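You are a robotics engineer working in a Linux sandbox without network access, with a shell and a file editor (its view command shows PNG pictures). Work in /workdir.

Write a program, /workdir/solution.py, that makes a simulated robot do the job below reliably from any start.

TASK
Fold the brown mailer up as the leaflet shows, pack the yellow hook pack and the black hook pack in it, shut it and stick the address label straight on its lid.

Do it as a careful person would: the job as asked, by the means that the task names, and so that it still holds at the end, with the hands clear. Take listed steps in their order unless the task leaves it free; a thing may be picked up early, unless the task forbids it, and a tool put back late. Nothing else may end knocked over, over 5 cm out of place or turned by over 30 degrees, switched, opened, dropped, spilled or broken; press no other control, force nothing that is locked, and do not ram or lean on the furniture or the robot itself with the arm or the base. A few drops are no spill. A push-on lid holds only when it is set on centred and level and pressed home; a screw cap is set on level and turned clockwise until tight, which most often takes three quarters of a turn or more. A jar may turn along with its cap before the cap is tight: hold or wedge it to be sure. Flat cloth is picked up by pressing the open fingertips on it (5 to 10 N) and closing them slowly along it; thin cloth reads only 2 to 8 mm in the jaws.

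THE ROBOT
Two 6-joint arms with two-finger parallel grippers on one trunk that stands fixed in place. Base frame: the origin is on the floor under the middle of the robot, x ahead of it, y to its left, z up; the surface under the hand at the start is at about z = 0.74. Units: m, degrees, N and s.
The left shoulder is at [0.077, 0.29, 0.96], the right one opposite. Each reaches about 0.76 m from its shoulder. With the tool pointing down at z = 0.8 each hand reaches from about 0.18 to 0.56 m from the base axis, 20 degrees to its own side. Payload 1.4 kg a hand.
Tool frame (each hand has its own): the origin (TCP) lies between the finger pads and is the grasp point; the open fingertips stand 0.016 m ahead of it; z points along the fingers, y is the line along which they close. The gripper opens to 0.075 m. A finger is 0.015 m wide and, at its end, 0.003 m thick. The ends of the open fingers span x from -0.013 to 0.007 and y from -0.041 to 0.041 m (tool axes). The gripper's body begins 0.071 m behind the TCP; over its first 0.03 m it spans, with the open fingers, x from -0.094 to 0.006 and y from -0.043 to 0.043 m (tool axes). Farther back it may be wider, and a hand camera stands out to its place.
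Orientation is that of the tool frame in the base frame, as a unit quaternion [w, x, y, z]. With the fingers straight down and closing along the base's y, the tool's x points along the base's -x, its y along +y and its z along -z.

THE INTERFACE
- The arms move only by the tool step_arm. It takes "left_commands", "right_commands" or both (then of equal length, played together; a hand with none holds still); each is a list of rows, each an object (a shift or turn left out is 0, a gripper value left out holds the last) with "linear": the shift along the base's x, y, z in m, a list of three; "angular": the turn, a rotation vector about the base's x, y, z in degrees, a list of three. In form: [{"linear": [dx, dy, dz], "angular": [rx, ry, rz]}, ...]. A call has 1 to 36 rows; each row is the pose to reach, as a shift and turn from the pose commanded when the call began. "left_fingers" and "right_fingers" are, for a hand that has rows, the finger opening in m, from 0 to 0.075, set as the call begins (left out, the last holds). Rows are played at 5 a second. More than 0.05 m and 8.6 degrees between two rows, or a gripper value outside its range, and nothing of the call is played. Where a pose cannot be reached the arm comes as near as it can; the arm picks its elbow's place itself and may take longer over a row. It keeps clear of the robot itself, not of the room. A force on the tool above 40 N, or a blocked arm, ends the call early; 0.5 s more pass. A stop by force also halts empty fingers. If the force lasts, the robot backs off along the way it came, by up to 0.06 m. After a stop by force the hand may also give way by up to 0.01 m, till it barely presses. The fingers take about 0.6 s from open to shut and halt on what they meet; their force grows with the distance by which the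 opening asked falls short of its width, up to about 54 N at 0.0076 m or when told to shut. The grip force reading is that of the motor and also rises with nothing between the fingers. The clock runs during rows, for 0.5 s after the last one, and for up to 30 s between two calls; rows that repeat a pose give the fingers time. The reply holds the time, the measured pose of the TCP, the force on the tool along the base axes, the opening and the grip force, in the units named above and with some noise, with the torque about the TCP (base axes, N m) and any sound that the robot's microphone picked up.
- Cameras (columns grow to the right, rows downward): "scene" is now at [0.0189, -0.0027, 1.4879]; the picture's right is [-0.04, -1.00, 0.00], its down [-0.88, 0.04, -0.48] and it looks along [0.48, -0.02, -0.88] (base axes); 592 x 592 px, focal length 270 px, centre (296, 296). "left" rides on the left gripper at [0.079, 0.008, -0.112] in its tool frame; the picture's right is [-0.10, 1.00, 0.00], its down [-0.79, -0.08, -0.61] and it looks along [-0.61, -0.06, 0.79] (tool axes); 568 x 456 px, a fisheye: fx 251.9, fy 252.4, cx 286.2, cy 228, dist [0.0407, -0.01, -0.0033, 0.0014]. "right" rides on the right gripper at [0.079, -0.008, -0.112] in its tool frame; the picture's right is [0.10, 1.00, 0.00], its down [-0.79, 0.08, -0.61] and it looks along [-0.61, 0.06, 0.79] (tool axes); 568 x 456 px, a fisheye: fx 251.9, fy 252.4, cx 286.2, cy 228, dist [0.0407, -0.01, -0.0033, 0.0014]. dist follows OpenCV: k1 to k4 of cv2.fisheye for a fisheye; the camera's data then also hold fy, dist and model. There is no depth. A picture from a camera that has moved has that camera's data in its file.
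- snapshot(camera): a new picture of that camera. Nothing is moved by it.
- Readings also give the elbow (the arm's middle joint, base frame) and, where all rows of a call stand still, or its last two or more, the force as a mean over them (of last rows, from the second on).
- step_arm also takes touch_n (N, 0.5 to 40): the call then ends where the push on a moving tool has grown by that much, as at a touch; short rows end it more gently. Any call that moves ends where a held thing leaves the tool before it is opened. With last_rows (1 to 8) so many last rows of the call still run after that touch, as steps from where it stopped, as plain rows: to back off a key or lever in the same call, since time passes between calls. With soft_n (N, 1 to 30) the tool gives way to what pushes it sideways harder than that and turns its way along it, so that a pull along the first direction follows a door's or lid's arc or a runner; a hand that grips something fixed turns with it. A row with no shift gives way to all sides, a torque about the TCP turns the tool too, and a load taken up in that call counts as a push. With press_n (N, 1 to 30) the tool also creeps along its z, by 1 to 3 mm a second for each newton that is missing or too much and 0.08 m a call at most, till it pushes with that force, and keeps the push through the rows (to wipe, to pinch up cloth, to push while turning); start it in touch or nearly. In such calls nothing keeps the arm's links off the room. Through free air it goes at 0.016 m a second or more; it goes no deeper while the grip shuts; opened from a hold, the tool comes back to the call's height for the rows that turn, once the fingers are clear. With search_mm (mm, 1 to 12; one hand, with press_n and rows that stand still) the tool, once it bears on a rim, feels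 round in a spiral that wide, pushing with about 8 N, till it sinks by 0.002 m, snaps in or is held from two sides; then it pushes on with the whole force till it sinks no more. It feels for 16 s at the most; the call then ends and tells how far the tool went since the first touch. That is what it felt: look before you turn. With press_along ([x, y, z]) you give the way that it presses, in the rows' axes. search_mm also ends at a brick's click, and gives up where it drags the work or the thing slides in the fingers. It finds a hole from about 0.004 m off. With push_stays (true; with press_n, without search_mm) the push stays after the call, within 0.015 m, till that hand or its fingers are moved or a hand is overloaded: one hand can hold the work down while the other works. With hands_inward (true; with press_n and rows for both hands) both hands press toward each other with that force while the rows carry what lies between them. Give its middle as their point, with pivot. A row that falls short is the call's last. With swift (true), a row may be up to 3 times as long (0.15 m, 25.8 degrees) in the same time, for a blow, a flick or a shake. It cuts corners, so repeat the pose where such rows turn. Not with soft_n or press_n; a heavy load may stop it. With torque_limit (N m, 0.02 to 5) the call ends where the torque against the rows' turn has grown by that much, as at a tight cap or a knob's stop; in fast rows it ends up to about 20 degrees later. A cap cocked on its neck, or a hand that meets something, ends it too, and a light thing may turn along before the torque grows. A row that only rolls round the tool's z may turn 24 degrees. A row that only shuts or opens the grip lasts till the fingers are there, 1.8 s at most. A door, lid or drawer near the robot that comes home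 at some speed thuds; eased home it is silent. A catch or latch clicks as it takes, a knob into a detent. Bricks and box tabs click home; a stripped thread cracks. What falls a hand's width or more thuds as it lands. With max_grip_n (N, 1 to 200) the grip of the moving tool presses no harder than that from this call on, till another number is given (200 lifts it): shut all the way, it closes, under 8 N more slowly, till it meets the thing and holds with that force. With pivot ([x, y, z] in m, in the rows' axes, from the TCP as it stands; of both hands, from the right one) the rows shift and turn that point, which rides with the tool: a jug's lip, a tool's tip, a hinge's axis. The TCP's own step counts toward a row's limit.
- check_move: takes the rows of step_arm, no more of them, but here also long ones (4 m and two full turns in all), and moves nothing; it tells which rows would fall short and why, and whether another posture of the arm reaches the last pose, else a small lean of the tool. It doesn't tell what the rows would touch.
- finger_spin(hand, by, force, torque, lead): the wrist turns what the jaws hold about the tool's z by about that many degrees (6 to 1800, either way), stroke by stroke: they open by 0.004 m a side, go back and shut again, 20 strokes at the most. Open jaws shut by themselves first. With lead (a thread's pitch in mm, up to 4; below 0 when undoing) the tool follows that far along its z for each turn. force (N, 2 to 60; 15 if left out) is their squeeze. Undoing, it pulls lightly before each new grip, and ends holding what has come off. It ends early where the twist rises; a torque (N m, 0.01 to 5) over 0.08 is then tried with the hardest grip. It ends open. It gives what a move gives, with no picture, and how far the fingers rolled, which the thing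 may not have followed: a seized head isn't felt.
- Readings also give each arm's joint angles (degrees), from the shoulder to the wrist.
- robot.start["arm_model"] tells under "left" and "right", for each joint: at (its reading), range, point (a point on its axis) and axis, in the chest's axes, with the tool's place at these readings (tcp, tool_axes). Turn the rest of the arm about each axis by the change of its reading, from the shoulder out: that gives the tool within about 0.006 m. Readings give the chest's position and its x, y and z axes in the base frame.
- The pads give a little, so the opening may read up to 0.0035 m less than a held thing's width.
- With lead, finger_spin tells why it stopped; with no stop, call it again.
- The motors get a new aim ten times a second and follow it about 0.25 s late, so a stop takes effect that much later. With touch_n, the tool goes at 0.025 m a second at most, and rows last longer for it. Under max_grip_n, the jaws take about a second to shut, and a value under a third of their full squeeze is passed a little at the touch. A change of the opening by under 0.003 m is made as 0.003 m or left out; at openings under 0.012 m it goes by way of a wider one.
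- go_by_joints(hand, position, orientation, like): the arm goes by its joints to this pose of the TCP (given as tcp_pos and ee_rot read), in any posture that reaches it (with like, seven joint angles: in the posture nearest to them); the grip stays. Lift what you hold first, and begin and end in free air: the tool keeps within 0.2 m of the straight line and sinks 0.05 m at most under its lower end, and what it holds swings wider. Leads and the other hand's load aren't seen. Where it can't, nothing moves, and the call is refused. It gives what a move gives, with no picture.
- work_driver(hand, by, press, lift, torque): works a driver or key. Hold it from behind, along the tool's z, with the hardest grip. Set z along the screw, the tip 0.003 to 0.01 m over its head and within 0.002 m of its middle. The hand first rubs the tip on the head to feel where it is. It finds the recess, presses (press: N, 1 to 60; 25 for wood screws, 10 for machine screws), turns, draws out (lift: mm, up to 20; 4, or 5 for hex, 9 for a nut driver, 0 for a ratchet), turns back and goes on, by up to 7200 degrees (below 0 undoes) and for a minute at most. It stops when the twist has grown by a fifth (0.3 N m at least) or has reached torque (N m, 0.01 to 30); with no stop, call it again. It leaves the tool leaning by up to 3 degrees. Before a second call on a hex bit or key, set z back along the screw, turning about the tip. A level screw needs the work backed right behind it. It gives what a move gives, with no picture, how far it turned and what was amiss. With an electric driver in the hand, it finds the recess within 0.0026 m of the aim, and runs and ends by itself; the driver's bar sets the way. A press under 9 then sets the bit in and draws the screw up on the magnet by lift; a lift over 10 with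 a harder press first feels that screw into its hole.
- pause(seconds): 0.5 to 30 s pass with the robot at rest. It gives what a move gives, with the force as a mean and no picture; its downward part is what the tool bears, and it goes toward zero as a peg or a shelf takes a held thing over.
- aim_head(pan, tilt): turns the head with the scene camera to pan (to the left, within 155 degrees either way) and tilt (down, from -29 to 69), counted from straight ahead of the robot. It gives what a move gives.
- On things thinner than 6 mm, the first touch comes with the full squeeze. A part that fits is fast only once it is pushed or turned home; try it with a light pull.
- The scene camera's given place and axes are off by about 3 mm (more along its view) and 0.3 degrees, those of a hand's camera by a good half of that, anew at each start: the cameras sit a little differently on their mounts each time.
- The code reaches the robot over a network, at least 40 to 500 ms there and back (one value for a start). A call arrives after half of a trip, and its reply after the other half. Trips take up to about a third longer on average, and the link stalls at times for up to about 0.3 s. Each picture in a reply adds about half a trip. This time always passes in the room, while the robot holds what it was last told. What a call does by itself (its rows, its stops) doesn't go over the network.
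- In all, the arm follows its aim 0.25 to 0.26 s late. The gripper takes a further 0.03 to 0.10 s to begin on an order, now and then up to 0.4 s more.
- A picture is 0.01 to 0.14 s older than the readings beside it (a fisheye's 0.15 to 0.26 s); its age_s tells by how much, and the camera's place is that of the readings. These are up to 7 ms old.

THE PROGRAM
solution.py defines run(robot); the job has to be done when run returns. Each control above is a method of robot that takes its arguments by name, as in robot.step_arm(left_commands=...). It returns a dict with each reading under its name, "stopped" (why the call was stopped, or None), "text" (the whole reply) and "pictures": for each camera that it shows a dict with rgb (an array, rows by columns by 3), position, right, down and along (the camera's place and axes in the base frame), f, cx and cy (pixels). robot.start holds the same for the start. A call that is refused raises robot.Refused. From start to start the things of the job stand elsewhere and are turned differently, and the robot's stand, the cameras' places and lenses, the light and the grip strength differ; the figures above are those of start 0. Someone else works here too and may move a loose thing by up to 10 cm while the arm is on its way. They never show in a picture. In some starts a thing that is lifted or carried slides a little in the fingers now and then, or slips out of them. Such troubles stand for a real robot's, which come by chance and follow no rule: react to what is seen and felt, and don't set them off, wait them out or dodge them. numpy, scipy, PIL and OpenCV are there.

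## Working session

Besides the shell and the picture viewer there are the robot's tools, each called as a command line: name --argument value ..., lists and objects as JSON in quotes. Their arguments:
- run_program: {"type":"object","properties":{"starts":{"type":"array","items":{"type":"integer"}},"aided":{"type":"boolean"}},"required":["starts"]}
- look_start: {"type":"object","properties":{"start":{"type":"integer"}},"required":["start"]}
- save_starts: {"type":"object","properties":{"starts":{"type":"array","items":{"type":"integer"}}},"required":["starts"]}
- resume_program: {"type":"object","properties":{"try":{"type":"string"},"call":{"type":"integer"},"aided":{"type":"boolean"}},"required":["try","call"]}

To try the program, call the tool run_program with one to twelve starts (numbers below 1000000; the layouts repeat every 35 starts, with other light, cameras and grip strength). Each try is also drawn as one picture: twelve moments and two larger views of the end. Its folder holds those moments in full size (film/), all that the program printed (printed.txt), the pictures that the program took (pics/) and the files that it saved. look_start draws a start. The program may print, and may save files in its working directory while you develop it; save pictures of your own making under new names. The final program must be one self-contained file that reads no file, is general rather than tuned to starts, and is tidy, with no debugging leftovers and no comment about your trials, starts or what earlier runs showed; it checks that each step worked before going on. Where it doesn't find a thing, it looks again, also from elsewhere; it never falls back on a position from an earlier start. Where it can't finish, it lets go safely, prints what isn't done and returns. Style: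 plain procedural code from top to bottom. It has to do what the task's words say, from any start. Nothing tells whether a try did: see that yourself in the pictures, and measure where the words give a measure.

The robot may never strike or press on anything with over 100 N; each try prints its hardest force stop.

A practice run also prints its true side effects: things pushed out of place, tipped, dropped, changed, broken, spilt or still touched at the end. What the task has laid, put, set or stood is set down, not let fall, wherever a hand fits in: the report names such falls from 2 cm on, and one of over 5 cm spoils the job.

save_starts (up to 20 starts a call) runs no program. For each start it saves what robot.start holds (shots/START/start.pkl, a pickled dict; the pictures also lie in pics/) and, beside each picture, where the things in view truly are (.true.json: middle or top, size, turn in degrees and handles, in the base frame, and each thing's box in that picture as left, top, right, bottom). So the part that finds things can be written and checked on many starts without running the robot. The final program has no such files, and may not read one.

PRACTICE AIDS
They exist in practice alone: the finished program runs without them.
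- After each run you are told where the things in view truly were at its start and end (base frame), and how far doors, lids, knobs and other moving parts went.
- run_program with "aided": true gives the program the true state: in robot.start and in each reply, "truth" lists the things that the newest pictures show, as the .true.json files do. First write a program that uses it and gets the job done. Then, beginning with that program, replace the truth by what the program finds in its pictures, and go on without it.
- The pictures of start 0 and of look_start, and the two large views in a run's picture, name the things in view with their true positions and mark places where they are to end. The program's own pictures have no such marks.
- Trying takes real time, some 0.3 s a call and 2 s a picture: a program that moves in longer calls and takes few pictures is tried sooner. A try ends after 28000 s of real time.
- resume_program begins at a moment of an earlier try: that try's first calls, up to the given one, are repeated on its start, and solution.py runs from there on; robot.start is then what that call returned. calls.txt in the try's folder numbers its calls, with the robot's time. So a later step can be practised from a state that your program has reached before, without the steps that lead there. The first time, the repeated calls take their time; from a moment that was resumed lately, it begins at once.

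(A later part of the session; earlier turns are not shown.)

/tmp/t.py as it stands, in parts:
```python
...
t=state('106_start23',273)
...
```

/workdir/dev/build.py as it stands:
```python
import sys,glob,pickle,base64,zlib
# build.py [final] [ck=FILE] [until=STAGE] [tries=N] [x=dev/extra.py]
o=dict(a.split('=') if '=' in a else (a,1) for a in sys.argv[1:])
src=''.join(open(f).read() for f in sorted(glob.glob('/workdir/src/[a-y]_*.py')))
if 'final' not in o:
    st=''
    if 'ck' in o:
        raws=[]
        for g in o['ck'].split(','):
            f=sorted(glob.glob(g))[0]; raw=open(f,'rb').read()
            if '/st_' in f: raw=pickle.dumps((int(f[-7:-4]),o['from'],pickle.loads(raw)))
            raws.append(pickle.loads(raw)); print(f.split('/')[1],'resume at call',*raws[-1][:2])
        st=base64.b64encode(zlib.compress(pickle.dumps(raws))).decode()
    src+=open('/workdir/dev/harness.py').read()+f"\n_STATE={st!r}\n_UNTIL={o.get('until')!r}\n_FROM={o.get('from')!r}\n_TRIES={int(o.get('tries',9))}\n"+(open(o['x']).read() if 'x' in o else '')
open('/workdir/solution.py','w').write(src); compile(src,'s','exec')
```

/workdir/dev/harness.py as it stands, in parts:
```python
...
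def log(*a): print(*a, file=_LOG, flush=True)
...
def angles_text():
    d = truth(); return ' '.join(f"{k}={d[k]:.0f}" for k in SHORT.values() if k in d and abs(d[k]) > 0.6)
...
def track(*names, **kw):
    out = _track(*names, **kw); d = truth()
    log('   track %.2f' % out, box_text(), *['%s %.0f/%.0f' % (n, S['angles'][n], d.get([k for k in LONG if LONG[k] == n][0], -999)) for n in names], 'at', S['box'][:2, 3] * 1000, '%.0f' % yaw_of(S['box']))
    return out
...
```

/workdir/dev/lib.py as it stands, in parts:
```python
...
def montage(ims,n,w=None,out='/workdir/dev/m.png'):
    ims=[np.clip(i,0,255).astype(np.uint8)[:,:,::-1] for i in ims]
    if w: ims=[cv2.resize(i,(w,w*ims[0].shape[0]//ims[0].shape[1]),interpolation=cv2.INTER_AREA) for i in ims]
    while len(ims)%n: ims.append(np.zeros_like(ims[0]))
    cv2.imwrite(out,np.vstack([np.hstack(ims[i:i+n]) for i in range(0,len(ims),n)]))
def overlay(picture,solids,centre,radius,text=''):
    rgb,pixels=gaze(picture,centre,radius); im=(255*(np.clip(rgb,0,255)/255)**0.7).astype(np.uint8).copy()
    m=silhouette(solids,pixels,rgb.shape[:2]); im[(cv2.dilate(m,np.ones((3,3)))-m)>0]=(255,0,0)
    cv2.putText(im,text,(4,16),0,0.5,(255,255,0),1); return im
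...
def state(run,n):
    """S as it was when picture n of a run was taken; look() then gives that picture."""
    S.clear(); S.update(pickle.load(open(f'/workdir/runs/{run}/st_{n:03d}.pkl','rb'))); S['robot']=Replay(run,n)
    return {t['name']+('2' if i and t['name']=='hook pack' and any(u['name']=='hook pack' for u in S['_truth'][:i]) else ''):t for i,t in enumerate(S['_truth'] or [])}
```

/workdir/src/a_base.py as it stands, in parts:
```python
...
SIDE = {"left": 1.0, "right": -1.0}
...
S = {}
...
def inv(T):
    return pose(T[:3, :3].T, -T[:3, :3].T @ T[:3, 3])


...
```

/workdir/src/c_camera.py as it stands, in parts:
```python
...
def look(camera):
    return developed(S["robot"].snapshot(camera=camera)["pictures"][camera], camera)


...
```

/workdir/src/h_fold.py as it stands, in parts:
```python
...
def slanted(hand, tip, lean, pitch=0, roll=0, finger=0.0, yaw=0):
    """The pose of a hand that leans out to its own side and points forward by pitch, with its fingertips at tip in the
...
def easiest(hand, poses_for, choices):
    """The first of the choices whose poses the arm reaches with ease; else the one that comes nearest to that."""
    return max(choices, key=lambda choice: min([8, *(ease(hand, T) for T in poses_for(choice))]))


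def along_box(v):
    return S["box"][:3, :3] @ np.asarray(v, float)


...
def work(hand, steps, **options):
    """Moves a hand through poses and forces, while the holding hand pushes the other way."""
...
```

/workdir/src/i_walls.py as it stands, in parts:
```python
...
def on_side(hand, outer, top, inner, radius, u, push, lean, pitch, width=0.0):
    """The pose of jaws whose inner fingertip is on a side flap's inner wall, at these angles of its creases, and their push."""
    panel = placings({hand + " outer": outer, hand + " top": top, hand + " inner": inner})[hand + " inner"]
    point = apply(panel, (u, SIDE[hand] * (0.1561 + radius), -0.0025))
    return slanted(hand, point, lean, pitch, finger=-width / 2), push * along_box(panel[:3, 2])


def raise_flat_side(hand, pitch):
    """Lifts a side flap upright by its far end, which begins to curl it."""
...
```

```bash
cd /workdir; cat > /tmp/x1.py <<'EOF'
def fold_side(hand):
    S['reply'] = {**S['reply'], **{k: v for k, v in S['robot'].start.items() if k != 'pictures'}}
    pitch = easiest(hand, lambda pitch: [slanted(hand, (-0.03, SIDE[hand] * 0.235, 0.007), 35, pitch)], (30, 35, 25, 20, 15))
    raise_flat_side(hand, pitch)
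    for c in ('scene', 'left', 'right'): look(c)
    log(angles_text()); log([(t['name'], t.get('now')) for t in S['robot'].last])
    log(S['reply']['text'])
    for _ in range(1): work(hand, [(S['aim'][hand], S['push'][hand])], rest=8)
    raise _Stop
EOF
python3 dev/build.py ck=runs/110_start27/st_203.pkl from=fold_side_right x=/tmp/x1.py tries=1; sed -n '203,206p' runs/110_start27/calls.txt | cut -c1-100; grep -n "^203\|^202\|^ *203" runs/110_start27/calls.txt | cut -c1-120
```

```text
110_start27 resume at call 203 fold_side_right
203 499.4 s snapshot
204 502.1 s step_arm
205 504.5 s step_arm
206 506.4 s step_arm
202:202 499.2 s step_arm
203:203 499.4 s snapshot
```

resume_program --try "110_start27" --call 203 --aided true

```text
start 27: the program ran to its end; ended at 509 s after 6 calls; force stops 0; side effects: sample box front is still touched; sample box right inner is still touched; picture: runs/111_start27/film.png
truly, at the start (base frame, m): brown mailer middle [0.408, 0.392, 0.741], turned -106.0 degrees; hook pack middle [0.184, 0.468, 0.749], turned 26.0 degrees; brown mailer inside top [0.411, 0.391, 0.743], turned -106.0 degrees; hook pack middle [0.119, 0.631, 0.749], turned -55.0 degrees; address label middle [0.719, 0.129, 0.815], turned -11.0 degrees; brown mailer right front ear middle [0.295, 0.311, 0.741], turned to -0.0 degrees (shut 90.0, open 0.0); brown mailer front wall middle [0.324, 0.417, 0.741], turned to 0.0 degrees (shut 90.0, open 0.0); brown mailer right outer wall middle [0.374, 0.278, 0.741], turned to -0.0 degrees (shut 90.0, open 0.0); brown mailer right wall top middle [0.365, 0.246, 0.741], turned to 0.0 degrees (shut 90.0, open 0.0); brown mailer right inner wall middle [0.355, 0.214, 0.741], turned to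 0.0 degrees (shut 90.0, open 0.0); brown mailer left front ear middle [0.356, 0.522, 0.741], turned to -0.0 degrees (shut 90.0, open 0.0); brown mailer right back ear middle [0.459, 0.263, 0.741], turned to 0.0 degrees (shut 90.0, open 0.0); brown mailer back wall middle [0.491, 0.368, 0.741], turned to -0.0 degrees (shut 90.0, open 0.0); brown mailer left outer wall middle [0.441, 0.507, 0.741], turned to -0.0 degrees (shut 90.0, open 0.0); brown mailer left wall top middle [0.451, 0.539, 0.741], turned to 0.0 degrees (shut 90.0, open 0.0); brown mailer left back ear middle [0.521, 0.474, 0.741], turned to 0.0 degrees (shut 90.0, open 0.0)
truly, at the end (base frame, m): brown mailer middle [0.373, 0.216, 0.741], turned -75.0 degrees; hook pack middle [0.184, 0.468, 0.749], turned 26.0 degrees; brown mailer inside top [0.377, 0.217, 0.743], turned -75.0 degrees; hook pack middle [0.119, 0.631, 0.749], turned -55.0 degrees; address label middle [0.719, 0.129, 0.815], turned -11.0 degrees; brown mailer right wall top middle [0.395, 0.132, 0.806], turned to 13.5 degrees (shut 90.0, open 0.0); brown mailer right inner wall middle [0.392, 0.145, 0.836], turned to 11.1 degrees (shut 90.0, open 0.0); brown mailer front wall middle [0.319, 0.202, 0.772], turned to 91.3 degrees (shut 90.0, open 0.0); brown mailer right front ear middle [0.365, 0.126, 0.77], turned to 90.4 degrees (shut 90.0, open 0.0); brown mailer right outer wall middle [0.395, 0.131, 0.772], turned to 90.4 degrees (shut 90.0, open 0.0); brown mailer left inner wall middle [0.353, 0.295, 0.773], turned to 94.2 degrees (shut 90.0, open 0.0); brown mailer left wall top middle [0.352, 0.299, 0.803], turned to 85.1 degrees (shut 90.0, open 0.0); brown mailer left outer wall middle [0.351, 0.302, 0.772], turned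 to 89.6 degrees (shut 90.0, open 0.0); brown mailer right back ear middle [0.424, 0.143, 0.77], turned to 91.8 degrees (shut 90.0, open 0.0); brown mailer right lid wing middle [0.451, 0.134, 0.858], turned to 1.0 degrees (shut 90.0, open 0.0); brown mailer back wall middle [0.427, 0.23, 0.772], turned to 90.9 degrees (shut 90.0, open 0.0)
truly, parts that move: brown mailer right front ear turns from 90 (shut) to 0 (open) degrees: -0 at the start, -0.4 to 164.8 on the way, 90.4 at the end; brown mailer front wall turns from 90 (shut) to 0 (open) degrees: 0 at the start, -3.5 to 95.2 on the way, 91.3 at the end; brown mailer right outer wall turns from 90 (shut) to 0 (open) degrees: -0 at the start, -0.5 to 90.4 on the way, 90.4 at the end; brown mailer right wall top turns from 90 (shut) to 0 (open) degrees: 0 at the start, -0.5 to 13.6 on the way, 13.5 at the end; brown mailer right inner wall turns from 90 (shut) to 0 (open) degrees: 0 at the start, 0 to 11.1 on the way, 11.1 at the end; brown mailer left front ear turns from 90 (shut) to 0 (open) degrees: -0 at the start, -0 to 172 on the way, 89.5 at the end; brown mailer right back ear turns from 90 (shut) to 0 (open) degrees: 0 at the start, -18.2 to 171.6 on the way, 91.8 at the end; brown mailer back wall turns from 90 (shut) to 0 (open) degrees: -0 at the start, -0 to 144.9 on the way, 90.9 at the end
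calls 209 t=509 F=91 B=91 rfe=90 rbe=92 lo=90 lt=85 li=94 ro=90 rt=14 ri=11 rw=1
```

```bash
cd /workdir; cut -c1-700 runs/111_start27/log.txt; ls runs/111_start27/pics | tail -4; cat > /tmp/a.py <<'EOF'
exec(open('dev/lib.py').read())
ims=[]
for n,c in ((206,'scene'),(207,'left'),(208,'right')):
    t=state('111_start27',n); p=look(c)
    if c=='scene': ims.append(cv2.resize(overlay(p,[],S['box'][:3,3]+along_box((0,-0.08,0.08)),0.17),(568,568))[56:512])
    else: ims.append(255*(np.clip(p['rgb'],0,255)/255)**0.8)
montage(ims,3)
EOF
python3 /tmp/a.py
```

```text
===== fold_side_right t=0 F=91 B=91 lfe=90 rfe=89 lbe=90 lo=90 lt=85 li=94 ro=13 rt=8 ri=7
204 fold_side>raise_flat_side L(-50,42,33)d(-4,1,-0)F(-3,1,10)w2.1 R(-20,-148,90)d(-1,-3,-3)F(-0,-1,2)w0.0 | F=91 lfe=90 rfe=89 lbe=90 lo=90 lt=85 li=94 ro=48 rt=8 ri=8 box-1,-2,+1
205 fold_side>raise_flat_side L(-50,42,33)d(-0,7,-0)F(-3,4,11)w2.2 R(-4,-78,79)d(-5,-2,-3)F(-5,-4,3)w60.2 | rbe=92 ro=90 rt=14 ri=11 box+4,+7,+4
206 fold_side PIC scene
207 fold_side PIC left
208 fold_side PIC right
F=91 B=91 rfe=90 rbe=92 lo=90 lt=85 li=94 ro=90 rt=14 ri=11 rw=1
[('brown mailer', None), ('hook pack', None), ('brown mailer inside', None), ('hook pack', None), ('address label', None), ('brown mailer right wall top', 13.5), ('brown mailer right inner wall', 11.1), ('brown mailer front wall', 91.3), ('brown mailer right front ear', 90.4), ('brown mailer right outer wall', 90.4), ('brown mailer left inner wall', 94.2), ('brown mailer left wall top', 85.1), ('brown mailer left outer wall', 89.6), ('brown mailer right back ear', 91.8), ('brown mailer right lid wing', 1.0), ('brown mailer back wall', 90.9)]
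time: 504.5
left_tcp_pos: [0.3061, 0.2483, 0.7794]
left_ee_rot: [0.191, 0.597, 0.755, -0.189]
left_ft_force: [-4.1, 3.3, 11.3]
left_torque: [-0.46, -0.39, 0.38]
left_gripper_width: 0.0022
left_grasp_force: 53.9
left_joint angles: [0.7, 13.8, 0.0, 141.7, 19.9, 59.1, -74.8]
left_elbow: [0.1429, 0.299, 1.2161]
right_tcp_pos: [0.3772, 0.119, 0.8267]
right_ee_rot: [0.152, -0.201, 0.83, 0.498]
right_ft_force: [-3.9, -4.4, 3.1]
right_torque: [0.06, -0.07, 0.08]
right_gripper_width: 0.0602
right_grasp_force: 0.1
right_joint angles: [38.8, 45.3, 0.0, 103.3, -21.2, 48.8, 32.6]
right_elbow: [0.222, -0.17, 1.1459]
left joints allow a turn about the tool's z of: [40.0, -210.0]
right joints allow a turn about the tool's z of: [80.0, -150.0]
chest position: [-0.0003, -0.0, 0.96]
chest axes: [[1.0, 0.0, 0.0002], [0.0, 1.0, 0.0], [-0.0002, 0.0, 1.0]]
head pan, tilt: [40.3, 57.1]
209 fold_side L(-50,42,33)d(-0,7,-0)F(-2,5,11)w2.2 R(-4,-78,79)d(-5,-2,-3)F(-4,-3,3)w60.2 | B=91 box+4,+7,+4
===== end t=509 cpu=1 F=91 B=91 rfe=90 rbe=92 lo=90 lt=85 li=94 ro=90 rt=14 ri=11 rw=1
245_left.json
245_left.png
246_right.json
246_right.png
```

View /workdir/dev/m.png

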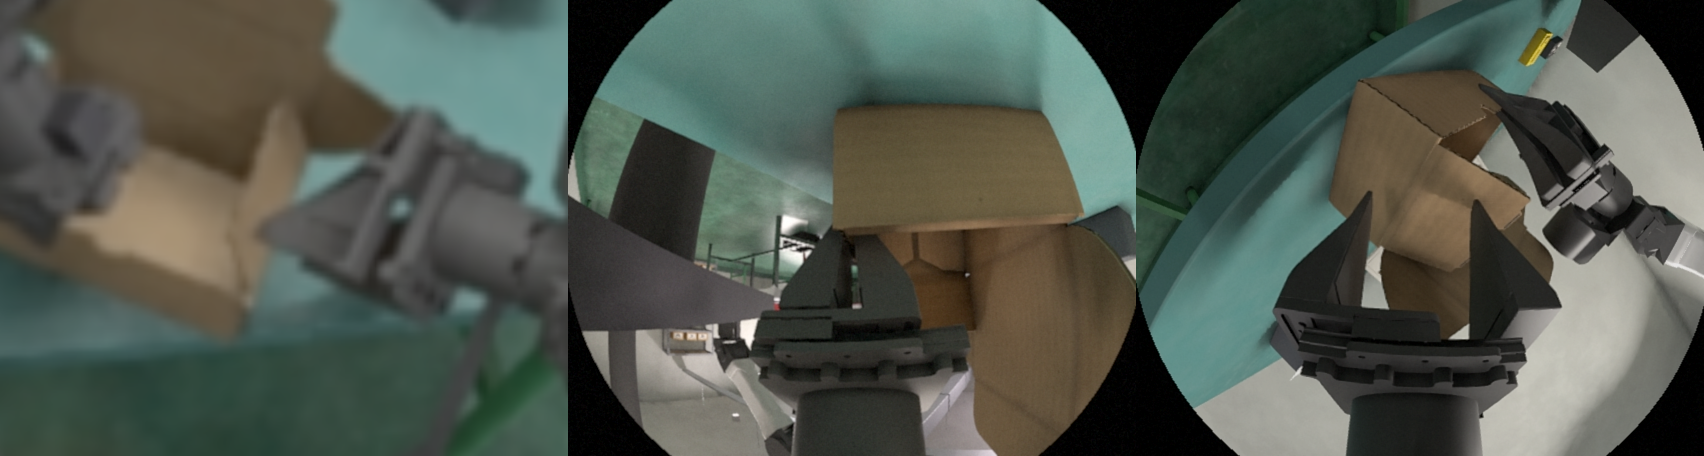

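```bash
cd /workdir; cat > /tmp/x1.py <<'EOF'
def fold_side(hand):
    pitch = easiest(hand, lambda pitch: [slanted(hand, (-0.03, SIDE[hand] * 0.235, 0.007), 35, pitch)], (30, 35, 25, 20, 15))
    work(hand, [on_side(hand, *way) for way in (
        (15, 2, 2, 0.038, -0.028, 0.2, 42, pitch), (35, 8, 6, 0.038, -0.025, 0.4, 55, min(pitch, 30)), (50, 11, 9, 0.04, -0.02, 0.5, 62, 25))], speed=0.08)
    for way in ((60, 14, 11, 0.04, -0.015, 0.6, 62), (65, 15, 12, 0.04, -0.015, 0.6, 62), (70, 17, 13, 0.04, -0.015, 0.6, 62), (75, 18, 14, 0.04, -0.015, 0.6, 62), (80, 19, 15, 0.04, -0.015, 0.6, 62), (85, 20, 17, 0.04, -0.015, 0.7, 61), (90, 22, 18, 0.04, -0.015, 0.8, 60)):
        work(hand, [on_side(hand, *way, 25, 0.06)], speed=0.07, fingers={hand: 0.06})
        look('right'); log(angles_text())
    raise _Stop
EOF
python3 dev/build.py ck=runs/110_start27/st_203.pkl from=fold_side_right x=/tmp/x1.py tries=1
```

```text
110_start27 resume at call 203 fold_side_right
```

resume_program --try "110_start27" --call 203 --aided true

```text
start 27: the program ran to its end; ended at 513 s after 15 calls; force stops 0; side effects: sample box front is still touched; sample box right inner is still touched; picture: runs/112_start27/film.png
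truly, at the start (base frame, m): brown mailer middle [0.408, 0.392, 0.741], turned -106.0 degrees; hook pack middle [0.184, 0.468, 0.749], turned 26.0 degrees; brown mailer inside top [0.411, 0.391, 0.743], turned -106.0 degrees; hook pack middle [0.119, 0.631, 0.749], turned -55.0 degrees; address label middle [0.719, 0.129, 0.815], turned -11.0 degrees; brown mailer right front ear middle [0.295, 0.311, 0.741], turned to -0.0 degrees (shut 90.0, open 0.0); brown mailer front wall middle [0.324, 0.417, 0.741], turned to 0.0 degrees (shut 90.0, open 0.0); brown mailer right outer wall middle [0.374, 0.278, 0.741], turned to -0.0 degrees (shut 90.0, open 0.0); brown mailer right wall top middle [0.365, 0.246, 0.741], turned to 0.0 degrees (shut 90.0, open 0.0); brown mailer right inner wall middle [0.355, 0.214, 0.741], turned to 0.0 degrees (shut 90.0, open 0.0); brown mailer left front ear middle [0.356, 0.522, 0.741], turned to -0.0 degrees (shut 90.0, open 0.0); brown mailer right back ear middle [0.459, 0.263, 0.741], turned to 0.0 degrees (shut 90.0, open 0.0); brown mailer back wall middle [0.491, 0.368, 0.741], turned to -0.0 degrees (shut 90.0, open 0.0); brown mailer left outer wall middle [0.441, 0.507, 0.741], turned to -0.0 degrees (shut 90.0, open 0.0); brown mailer left wall top middle [0.451, 0.539, 0.741], turned to 0.0 degrees (shut 90.0, open 0.0); brown mailer left back ear middle [0.521, 0.474, 0.741], turned to 0.0 degrees (shut 90.0, open 0.0)
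truly, at the end (base frame, m): brown mailer middle [0.374, 0.22, 0.741], turned -75.0 degrees; hook pack middle [0.184, 0.468, 0.749], turned 26.0 degrees; brown mailer inside top [0.378, 0.221, 0.743], turned -75.0 degrees; hook pack middle [0.119, 0.631, 0.749], turned -55.0 degrees; address label middle [0.719, 0.129, 0.815], turned -11.0 degrees; brown mailer right wall top middle [0.397, 0.136, 0.806], turned to 13.1 degrees (shut 90.0, open 0.0); brown mailer right inner wall middle [0.393, 0.148, 0.837], turned to 10.2 degrees (shut 90.0, open 0.0); brown mailer front wall middle [0.32, 0.205, 0.772], turned to 91.3 degrees (shut 90.0, open 0.0); brown mailer right outer wall middle [0.397, 0.135, 0.772], turned to 90.5 degrees (shut 90.0, open 0.0); brown mailer right front ear middle [0.366, 0.13, 0.77], turned to 91.4 degrees (shut 90.0, open 0.0); brown mailer left inner wall middle [0.353, 0.298, 0.773], turned to 94.2 degrees (shut 90.0, open 0.0); brown mailer left wall top middle [0.352, 0.302, 0.803], turned to 85.1 degrees (shut 90.0, open 0.0); brown mailer left outer wall middle [0.351, 0.305, 0.772], turned to 89.6 degrees (shut 90.0, open 0.0); brown mailer right back ear middle [0.426, 0.147, 0.77], turned to 91.8 degrees (shut 90.0, open 0.0); brown mailer right lid wing middle [0.453, 0.138, 0.858], turned to 1.2 degrees (shut 90.0, open 0.0); brown mailer back wall middle [0.428, 0.234, 0.772], turned to 90.6 degrees (shut 90.0, open 0.0)
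truly, parts that move: brown mailer right front ear turns from 90 (shut) to 0 (open) degrees: -0 at the start, -0 to 91.4 on the way, 91.4 at the end; brown mailer front wall turns from 90 (shut) to 0 (open) degrees: 0 at the start, 0 to 91.3 on the way, 91.3 at the end; brown mailer right outer wall turns from 90 (shut) to 0 (open) degrees: -0 at the start, -0 to 90.5 on the way, 90.5 at the end; brown mailer right wall top turns from 90 (shut) to 0 (open) degrees: 0 at the start, -8.6 to 14.5 on the way, 13.1 at the end; brown mailer right inner wall turns from 90 (shut) to 0 (open) degrees: 0 at the start, -10.8 to 10.9 on the way, 10.2 at the end; brown mailer left front ear turns from 90 (shut) to 0 (open) degrees: -0 at the start, -0 to -0 on the way, -0 at the end; brown mailer right back ear turns from 90 (shut) to 0 (open) degrees: 0 at the start, 0 to 91.9 on the way, 91.8 at the end; brown mailer back wall turns from 90 (shut) to 0 (open) degrees: -0 at the start, -0 to 90.9 on the way, 90.6 at the end
calls 218 t=512 F=91 B=91 rfe=91 rbe=92 lo=90 lt=85 li=94 ro=90 rt=13 ri=10 rw=1
```

```bash
cd /workdir; grep -v PIC runs/112_start27/log.txt | cut -c1-200; cat > /tmp/a.py <<'EOF'
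exec(open('dev/lib.py').read())
ims=[]
for n in (206,208,210,212,214,216):
    t=state('112_start27',n); p=look('right'); ims.append((255*(np.clip(p['rgb'],0,255)/255)**0.7)[30:350,130:470])
montage(ims,3,510)
EOF
python3 /tmp/a.py
```

```text
===== fold_side_right t=0 F=91 B=91 lfe=90 rfe=89 lbe=90 lo=90 lt=85 li=94 ro=13 rt=8 ri=7
204 fold_side L(-50,42,33)d(-4,1,-0)F(-3,1,10)w2.1 R(-20,-148,90)d(-2,-1,-3)F(-1,-1,0)w0.0 | F=91 B=91 rfe=89 rbe=92 lo=90 lt=85 li=94 ro=49 rt=8 ri=8 box-2,-2,+1
205 fold_side L(-50,42,33)d(-4,2,-0)F(-3,1,9)w2.2 R(-4,-142,76)d(-1,-1,-2)F(-5,-2,3)w60.2 | ro=61 box-2,-2,+1
F=91 B=91 rfe=89 rbe=92 lo=90 lt=85 li=94 ro=61 rt=8 ri=7 rw=1
207 fold_side L(-50,42,33)d(-3,2,-1)F(-3,-0,10)w2.2 R(-4,-132,80)d(2,-8,-5)F(-4,-6,2)w60.1 |  box-0,-1,+1
F=91 B=91 rfe=89 rbe=92 lo=90 lt=85 li=94 ro=62 rt=8 ri=7 rw=1
209 fold_side L(-50,42,33)d(-2,3,-0)F(-3,2,10)w2.2 R(-4,-121,82)d(5,-16,-7)F(-2,-8,3)w60.0 |  box+1,+2,+2
F=91 B=91 rfe=89 rbe=92 lo=90 lt=85 li=94 ro=63 rt=7 ri=6 rw=1
211 fold_side L(-50,42,33)d(-1,5,-0)F(-3,3,11)w2.2 R(-4,-110,83)d(10,-23,-9)F(-3,-10,1)w59.9 | ro=65 rt=5 ri=4 box+4,+5,+3
F=91 B=91 rfe=89 rbe=92 lo=90 lt=85 li=94 ro=65 rt=5 ri=3 rw=2
213 fold_side L(-50,42,33)d(0,7,-0)F(-3,5,11)w2.3 R(-4,-99,83)d(14,-28,-10)F(-4,-12,4)w59.9 | ro=71 rt=-2 ri=-3 rw=3 box+5,+8,+4
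F=91 B=91 rfe=89 rbe=92 lo=90 lt=85 li=94 ro=71 rt=-2 ri=-3 rw=3
215 fold_side L(-50,42,33)d(1,9,-0)F(-1,5,11)w2.3 R(-4,-89,81)d(16,-31,-15)F(-5,-12,2)w59.8 | ro=78 rt=-8 ri=-11 box+7,+10,+5
F=91 B=91 rfe=89 rbe=92 lo=90 lt=85 li=94 ro=78 rt=-9 ri=-11 rw=3
217 fold_side L(-50,42,33)d(1,9,-0)F(-0,5,12)w2.2 R(-4,-78,79)d(0,-4,-11)F(-1,-3,-2)w60.1 | rfe=91 ro=90 rt=14 ri=11 box+6,+10,+4
F=91 B=91 rfe=91 rbe=92 lo=90 lt=85 li=94 ro=90 rt=13 ri=10 rw=1
===== end t=512 cpu=1 F=91 B=91 rfe=91 rbe=92 lo=90 lt=85 li=94 ro=90 rt=13 ri=10 rw=1
```

View /workdir/dev/m.png

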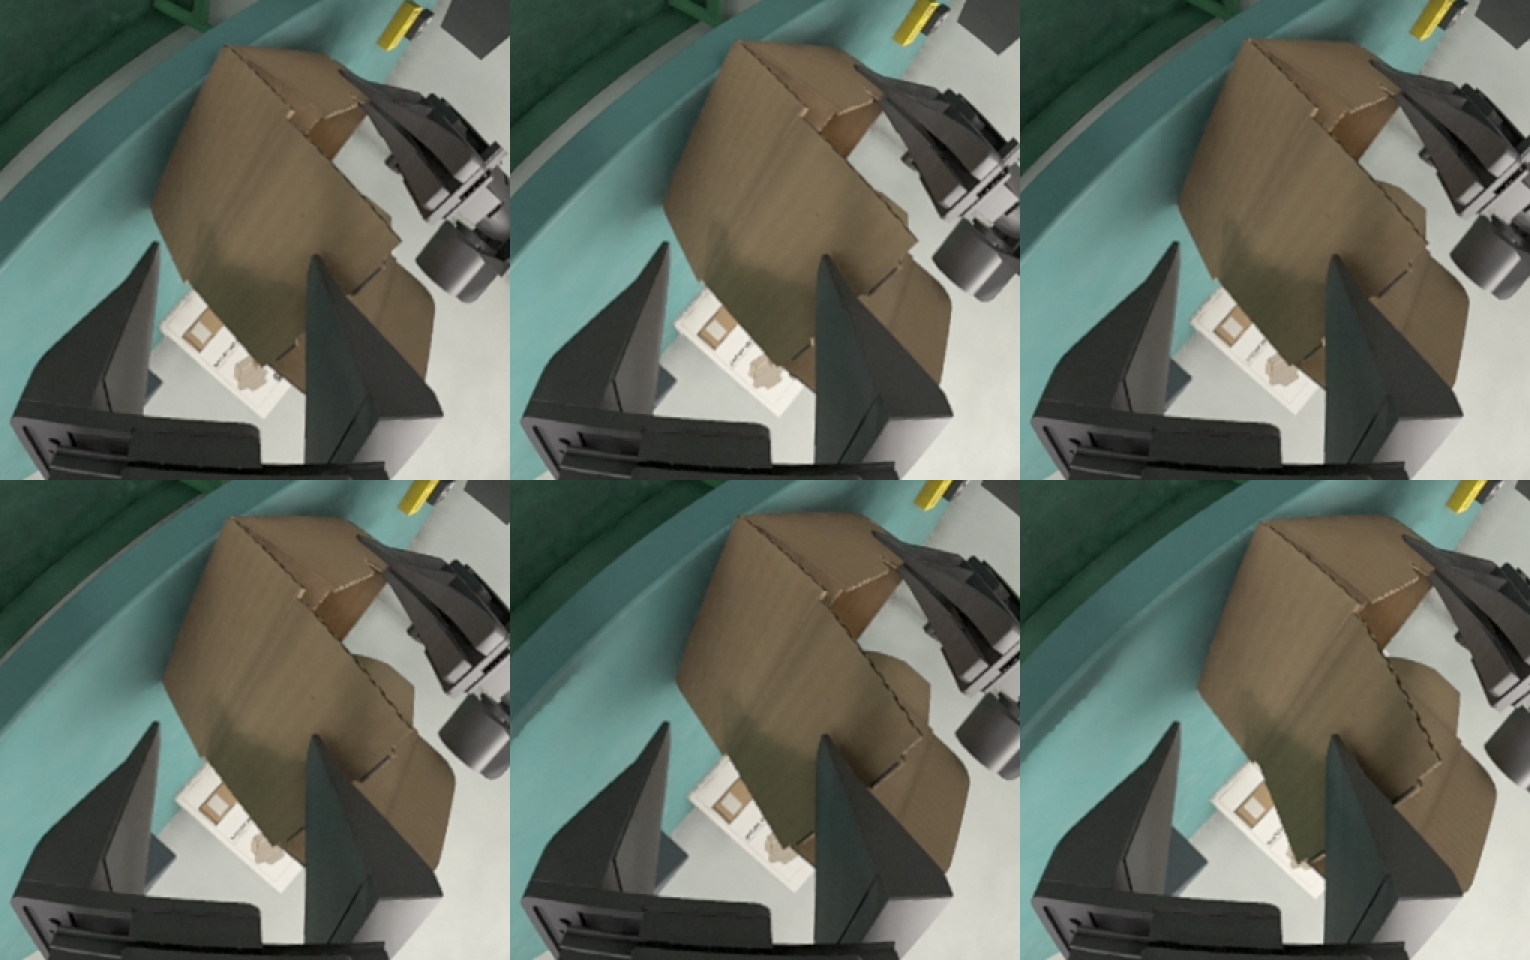

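```bash
cd /workdir; export OMP_NUM_THREADS=1 OPENBLAS_NUM_THREADS=1; cat > /tmp/a.py <<'EOF'
exec(open('dev/lib.py').read())
from multiprocessing import Pool
def f(a):
    run,n,hand=a
    t=state(run,n); ear=hand+' back ear'; b=S['box'].copy(); A=dict(S['angles'])
    a0=track(); b0=S['box'].copy(); S.update(box=b,angles=dict(A))
    a1=track(ear,also=[{ear:10}]); E=inv(b0)@S['box']
    return f"{run[:3]}_{run[9:]}{hand[0]} {S['angles'][ear]:.0f} ({a0:.2f}>{a1:.2f} {E[0,3]*1000:.0f},{E[1,3]*1000:.0f})"
jobs=[]
for d in sorted(glob.glob('runs/110_*')+glob.glob('runs/106_*')):
    hand=None
    for l in open(d+'/log.txt'):
        if l.startswith('===== fold_side'): hand=l.split()[1][10:]
        if 'get_under_side>track PIC' in l: jobs.append((d[5:],int(l.split()[0]),hand))
with Pool(8) as p: print(' | '.join(p.map(f,jobs)))
EOF
python3 /tmp/a.py; nproc; sed -n '/def fit_solids/,/^def /p' src/c_camera.py
```

```text
1
def fit_solids(pictures, vote_of, centre, radius, solids_of, spread, starts=(0,)):
    """Finds the numbers x, each about within its spread of one of the starts, at which the convex solids solids_of(x)
    cover most votes. Also gives how well they then agree with the pictures, from -1 to 1."""
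    views = [((vote_of(rgb) * is_seen(rgb)).astype(np.float32), pixels) for rgb, pixels in (gaze(p, centre, radius) for p in pictures)]

    def loss(y, start):
        solids, total = solids_of(start + y * spread), 4 * y @ y
        for vote, pixels in views:
            mask = silhouette(solids, pixels, vote.shape)
            total -= cv2.mean(vote, mask)[0] * cv2.countNonZero(mask)
        return total

    def fit(start):
        y = np.zeros(len(spread))
        for step in (1, -0.6, 0.25):
            y = minimize(loss, y, (start,), "Nelder-Mead", options=dict(
                initial_simplex=y + step * np.vstack([0 * y, np.eye(len(y))]), xatol=0.02, fatol=3, maxfev=60 * len(y))).x
        return loss(y, start), start + y * spread

    likeliest = sorted(starts, key=lambda start: loss(0 * spread, start))[:3]
    x, agreement = min(map(fit, likeliest), key=lambda found: found[0])[1], []
    for vote, pixels in views:
        mask = silhouette(solids_of(x), pixels, vote.shape)
        inner, outer = cv2.erode(mask, np.ones((15, 15))), cv2.dilate(mask, np.ones((15, 15)))
        clear = np.where(np.abs(vote) > 0.5, np.sign(vote), 0) * (outer - inner) * (2.0 * mask - 1)
        agreement.append(clear.sum() / (np.abs(clear).sum() + 50))
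    return x, np.mean(agreement)
```

```bash
cd /workdir; export OMP_NUM_THREADS=1 OPENBLAS_NUM_THREADS=1; python3 - <<'EOF'
s=open('/tmp/a.py').read()
s=s.replace("        if 'get_under_side>track PIC' in l:","        was,last=globals().get('last',''),l\n        if 'PIC' in l and 'get_under_side' in was:")
s=s.replace("with Pool(8) as p: print(' | '.join(p.map(f,jobs)))","print(' | '.join(map(f,jobs)))")
open('/tmp/a.py','w').write(s)
EOF
time python3 /tmp/a.py
```

```text
106_10l 92 (0.77>0.77 0,0) | 106_10r 94 (0.93>0.93 0,-0) | 106_11l 92 (0.79>0.79 0,0) | 106_11r 96 (0.88>0.89 -0,-0) | 106_12l 96 (0.69>0.69 0,2) | 106_12r 95 (0.86>0.87 0,-0) | 106_15l 86 (0.84>0.84 -0,-1) | 106_15r 95 (0.90>0.90 -0,-0) | 106_20l 94 (0.74>0.75 1,0) | 106_20r 95 (0.92>0.92 -0,-0) | 106_23l 97 (0.86>0.85 0,-0) | 106_23r 91 (0.92>0.92 -0,-0) | 106_26l 93 (0.76>0.76 -0,1) | 106_26r 86 (0.87>0.87 -0,1) | 106_27l 91 (0.86>0.86 0,0) | 106_27r 94 (0.88>0.89 -0,0) | 106_4l 91 (0.85>0.85 0,0) | 106_4r 103 (0.87>0.88 1,-1) | 106_5l 91 (0.64>0.64 0,0) | 106_5r 88 (0.89>0.90 0,1) | 106_6l 92 (0.73>0.73 -0,1) | 106_6r 90 (0.88>0.88 -0,-0) | 106_8l 94 (0.85>0.84 -0,1) | 106_8r 89 (0.85>0.85 0,-0) | 110_10l 90 (0.75>0.75 1,0) | 110_10r 91 (0.90>0.91 -0,-0) | 110_13l 93 (0.81>0.81 1,1) | 110_13r 94 (0.88>0.87 0,-1) | 110_14l 93 (0.71>0.71 1,1) | 110_14r 89 (0.93>0.93 -0,-0) | 110_16l 97 (0.83>0.82 -0,-0) | 110_17l 93 (0.72>0.73 0,1) | 110_17r 91 (0.87>0.87 -0,0) | 110_18l 85 (0.75>0.76 0,-0) | 110_18r 94 (0.91>0.91 0,0) | 110_21l 95 (0.82>0.81 1,-0) | 110_21r 19 (0.85>0.91 -0,0) | 110_21r 18 (0.87>0.93 -0,0) | 110_21r 97 (0.91>0.91 0,-1) | 110_22l 91 (0.65>0.65 1,1) | 110_22r 88 (0.93>0.93 0,0) | 110_24l 95 (0.80>0.80 -1,1) | 110_24r 96 (0.91>0.91 -1,-1) | 110_25l 90 (0.67>0.67 -0,-0) | 110_25r 96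 (0.90>0.91 0,0) | 110_27l 89 (0.87>0.87 0,1) | 110_27r 91 (0.88>0.88 -0,-0) | 110_28l 90 (0.72>0.73 0,0) | 110_28r 91 (0.81>0.81 0,-0) | 110_28r 93 (0.89>0.89 0,0)
real	0m23.834s
user	0m23.057s
sys	0m0.751s
```

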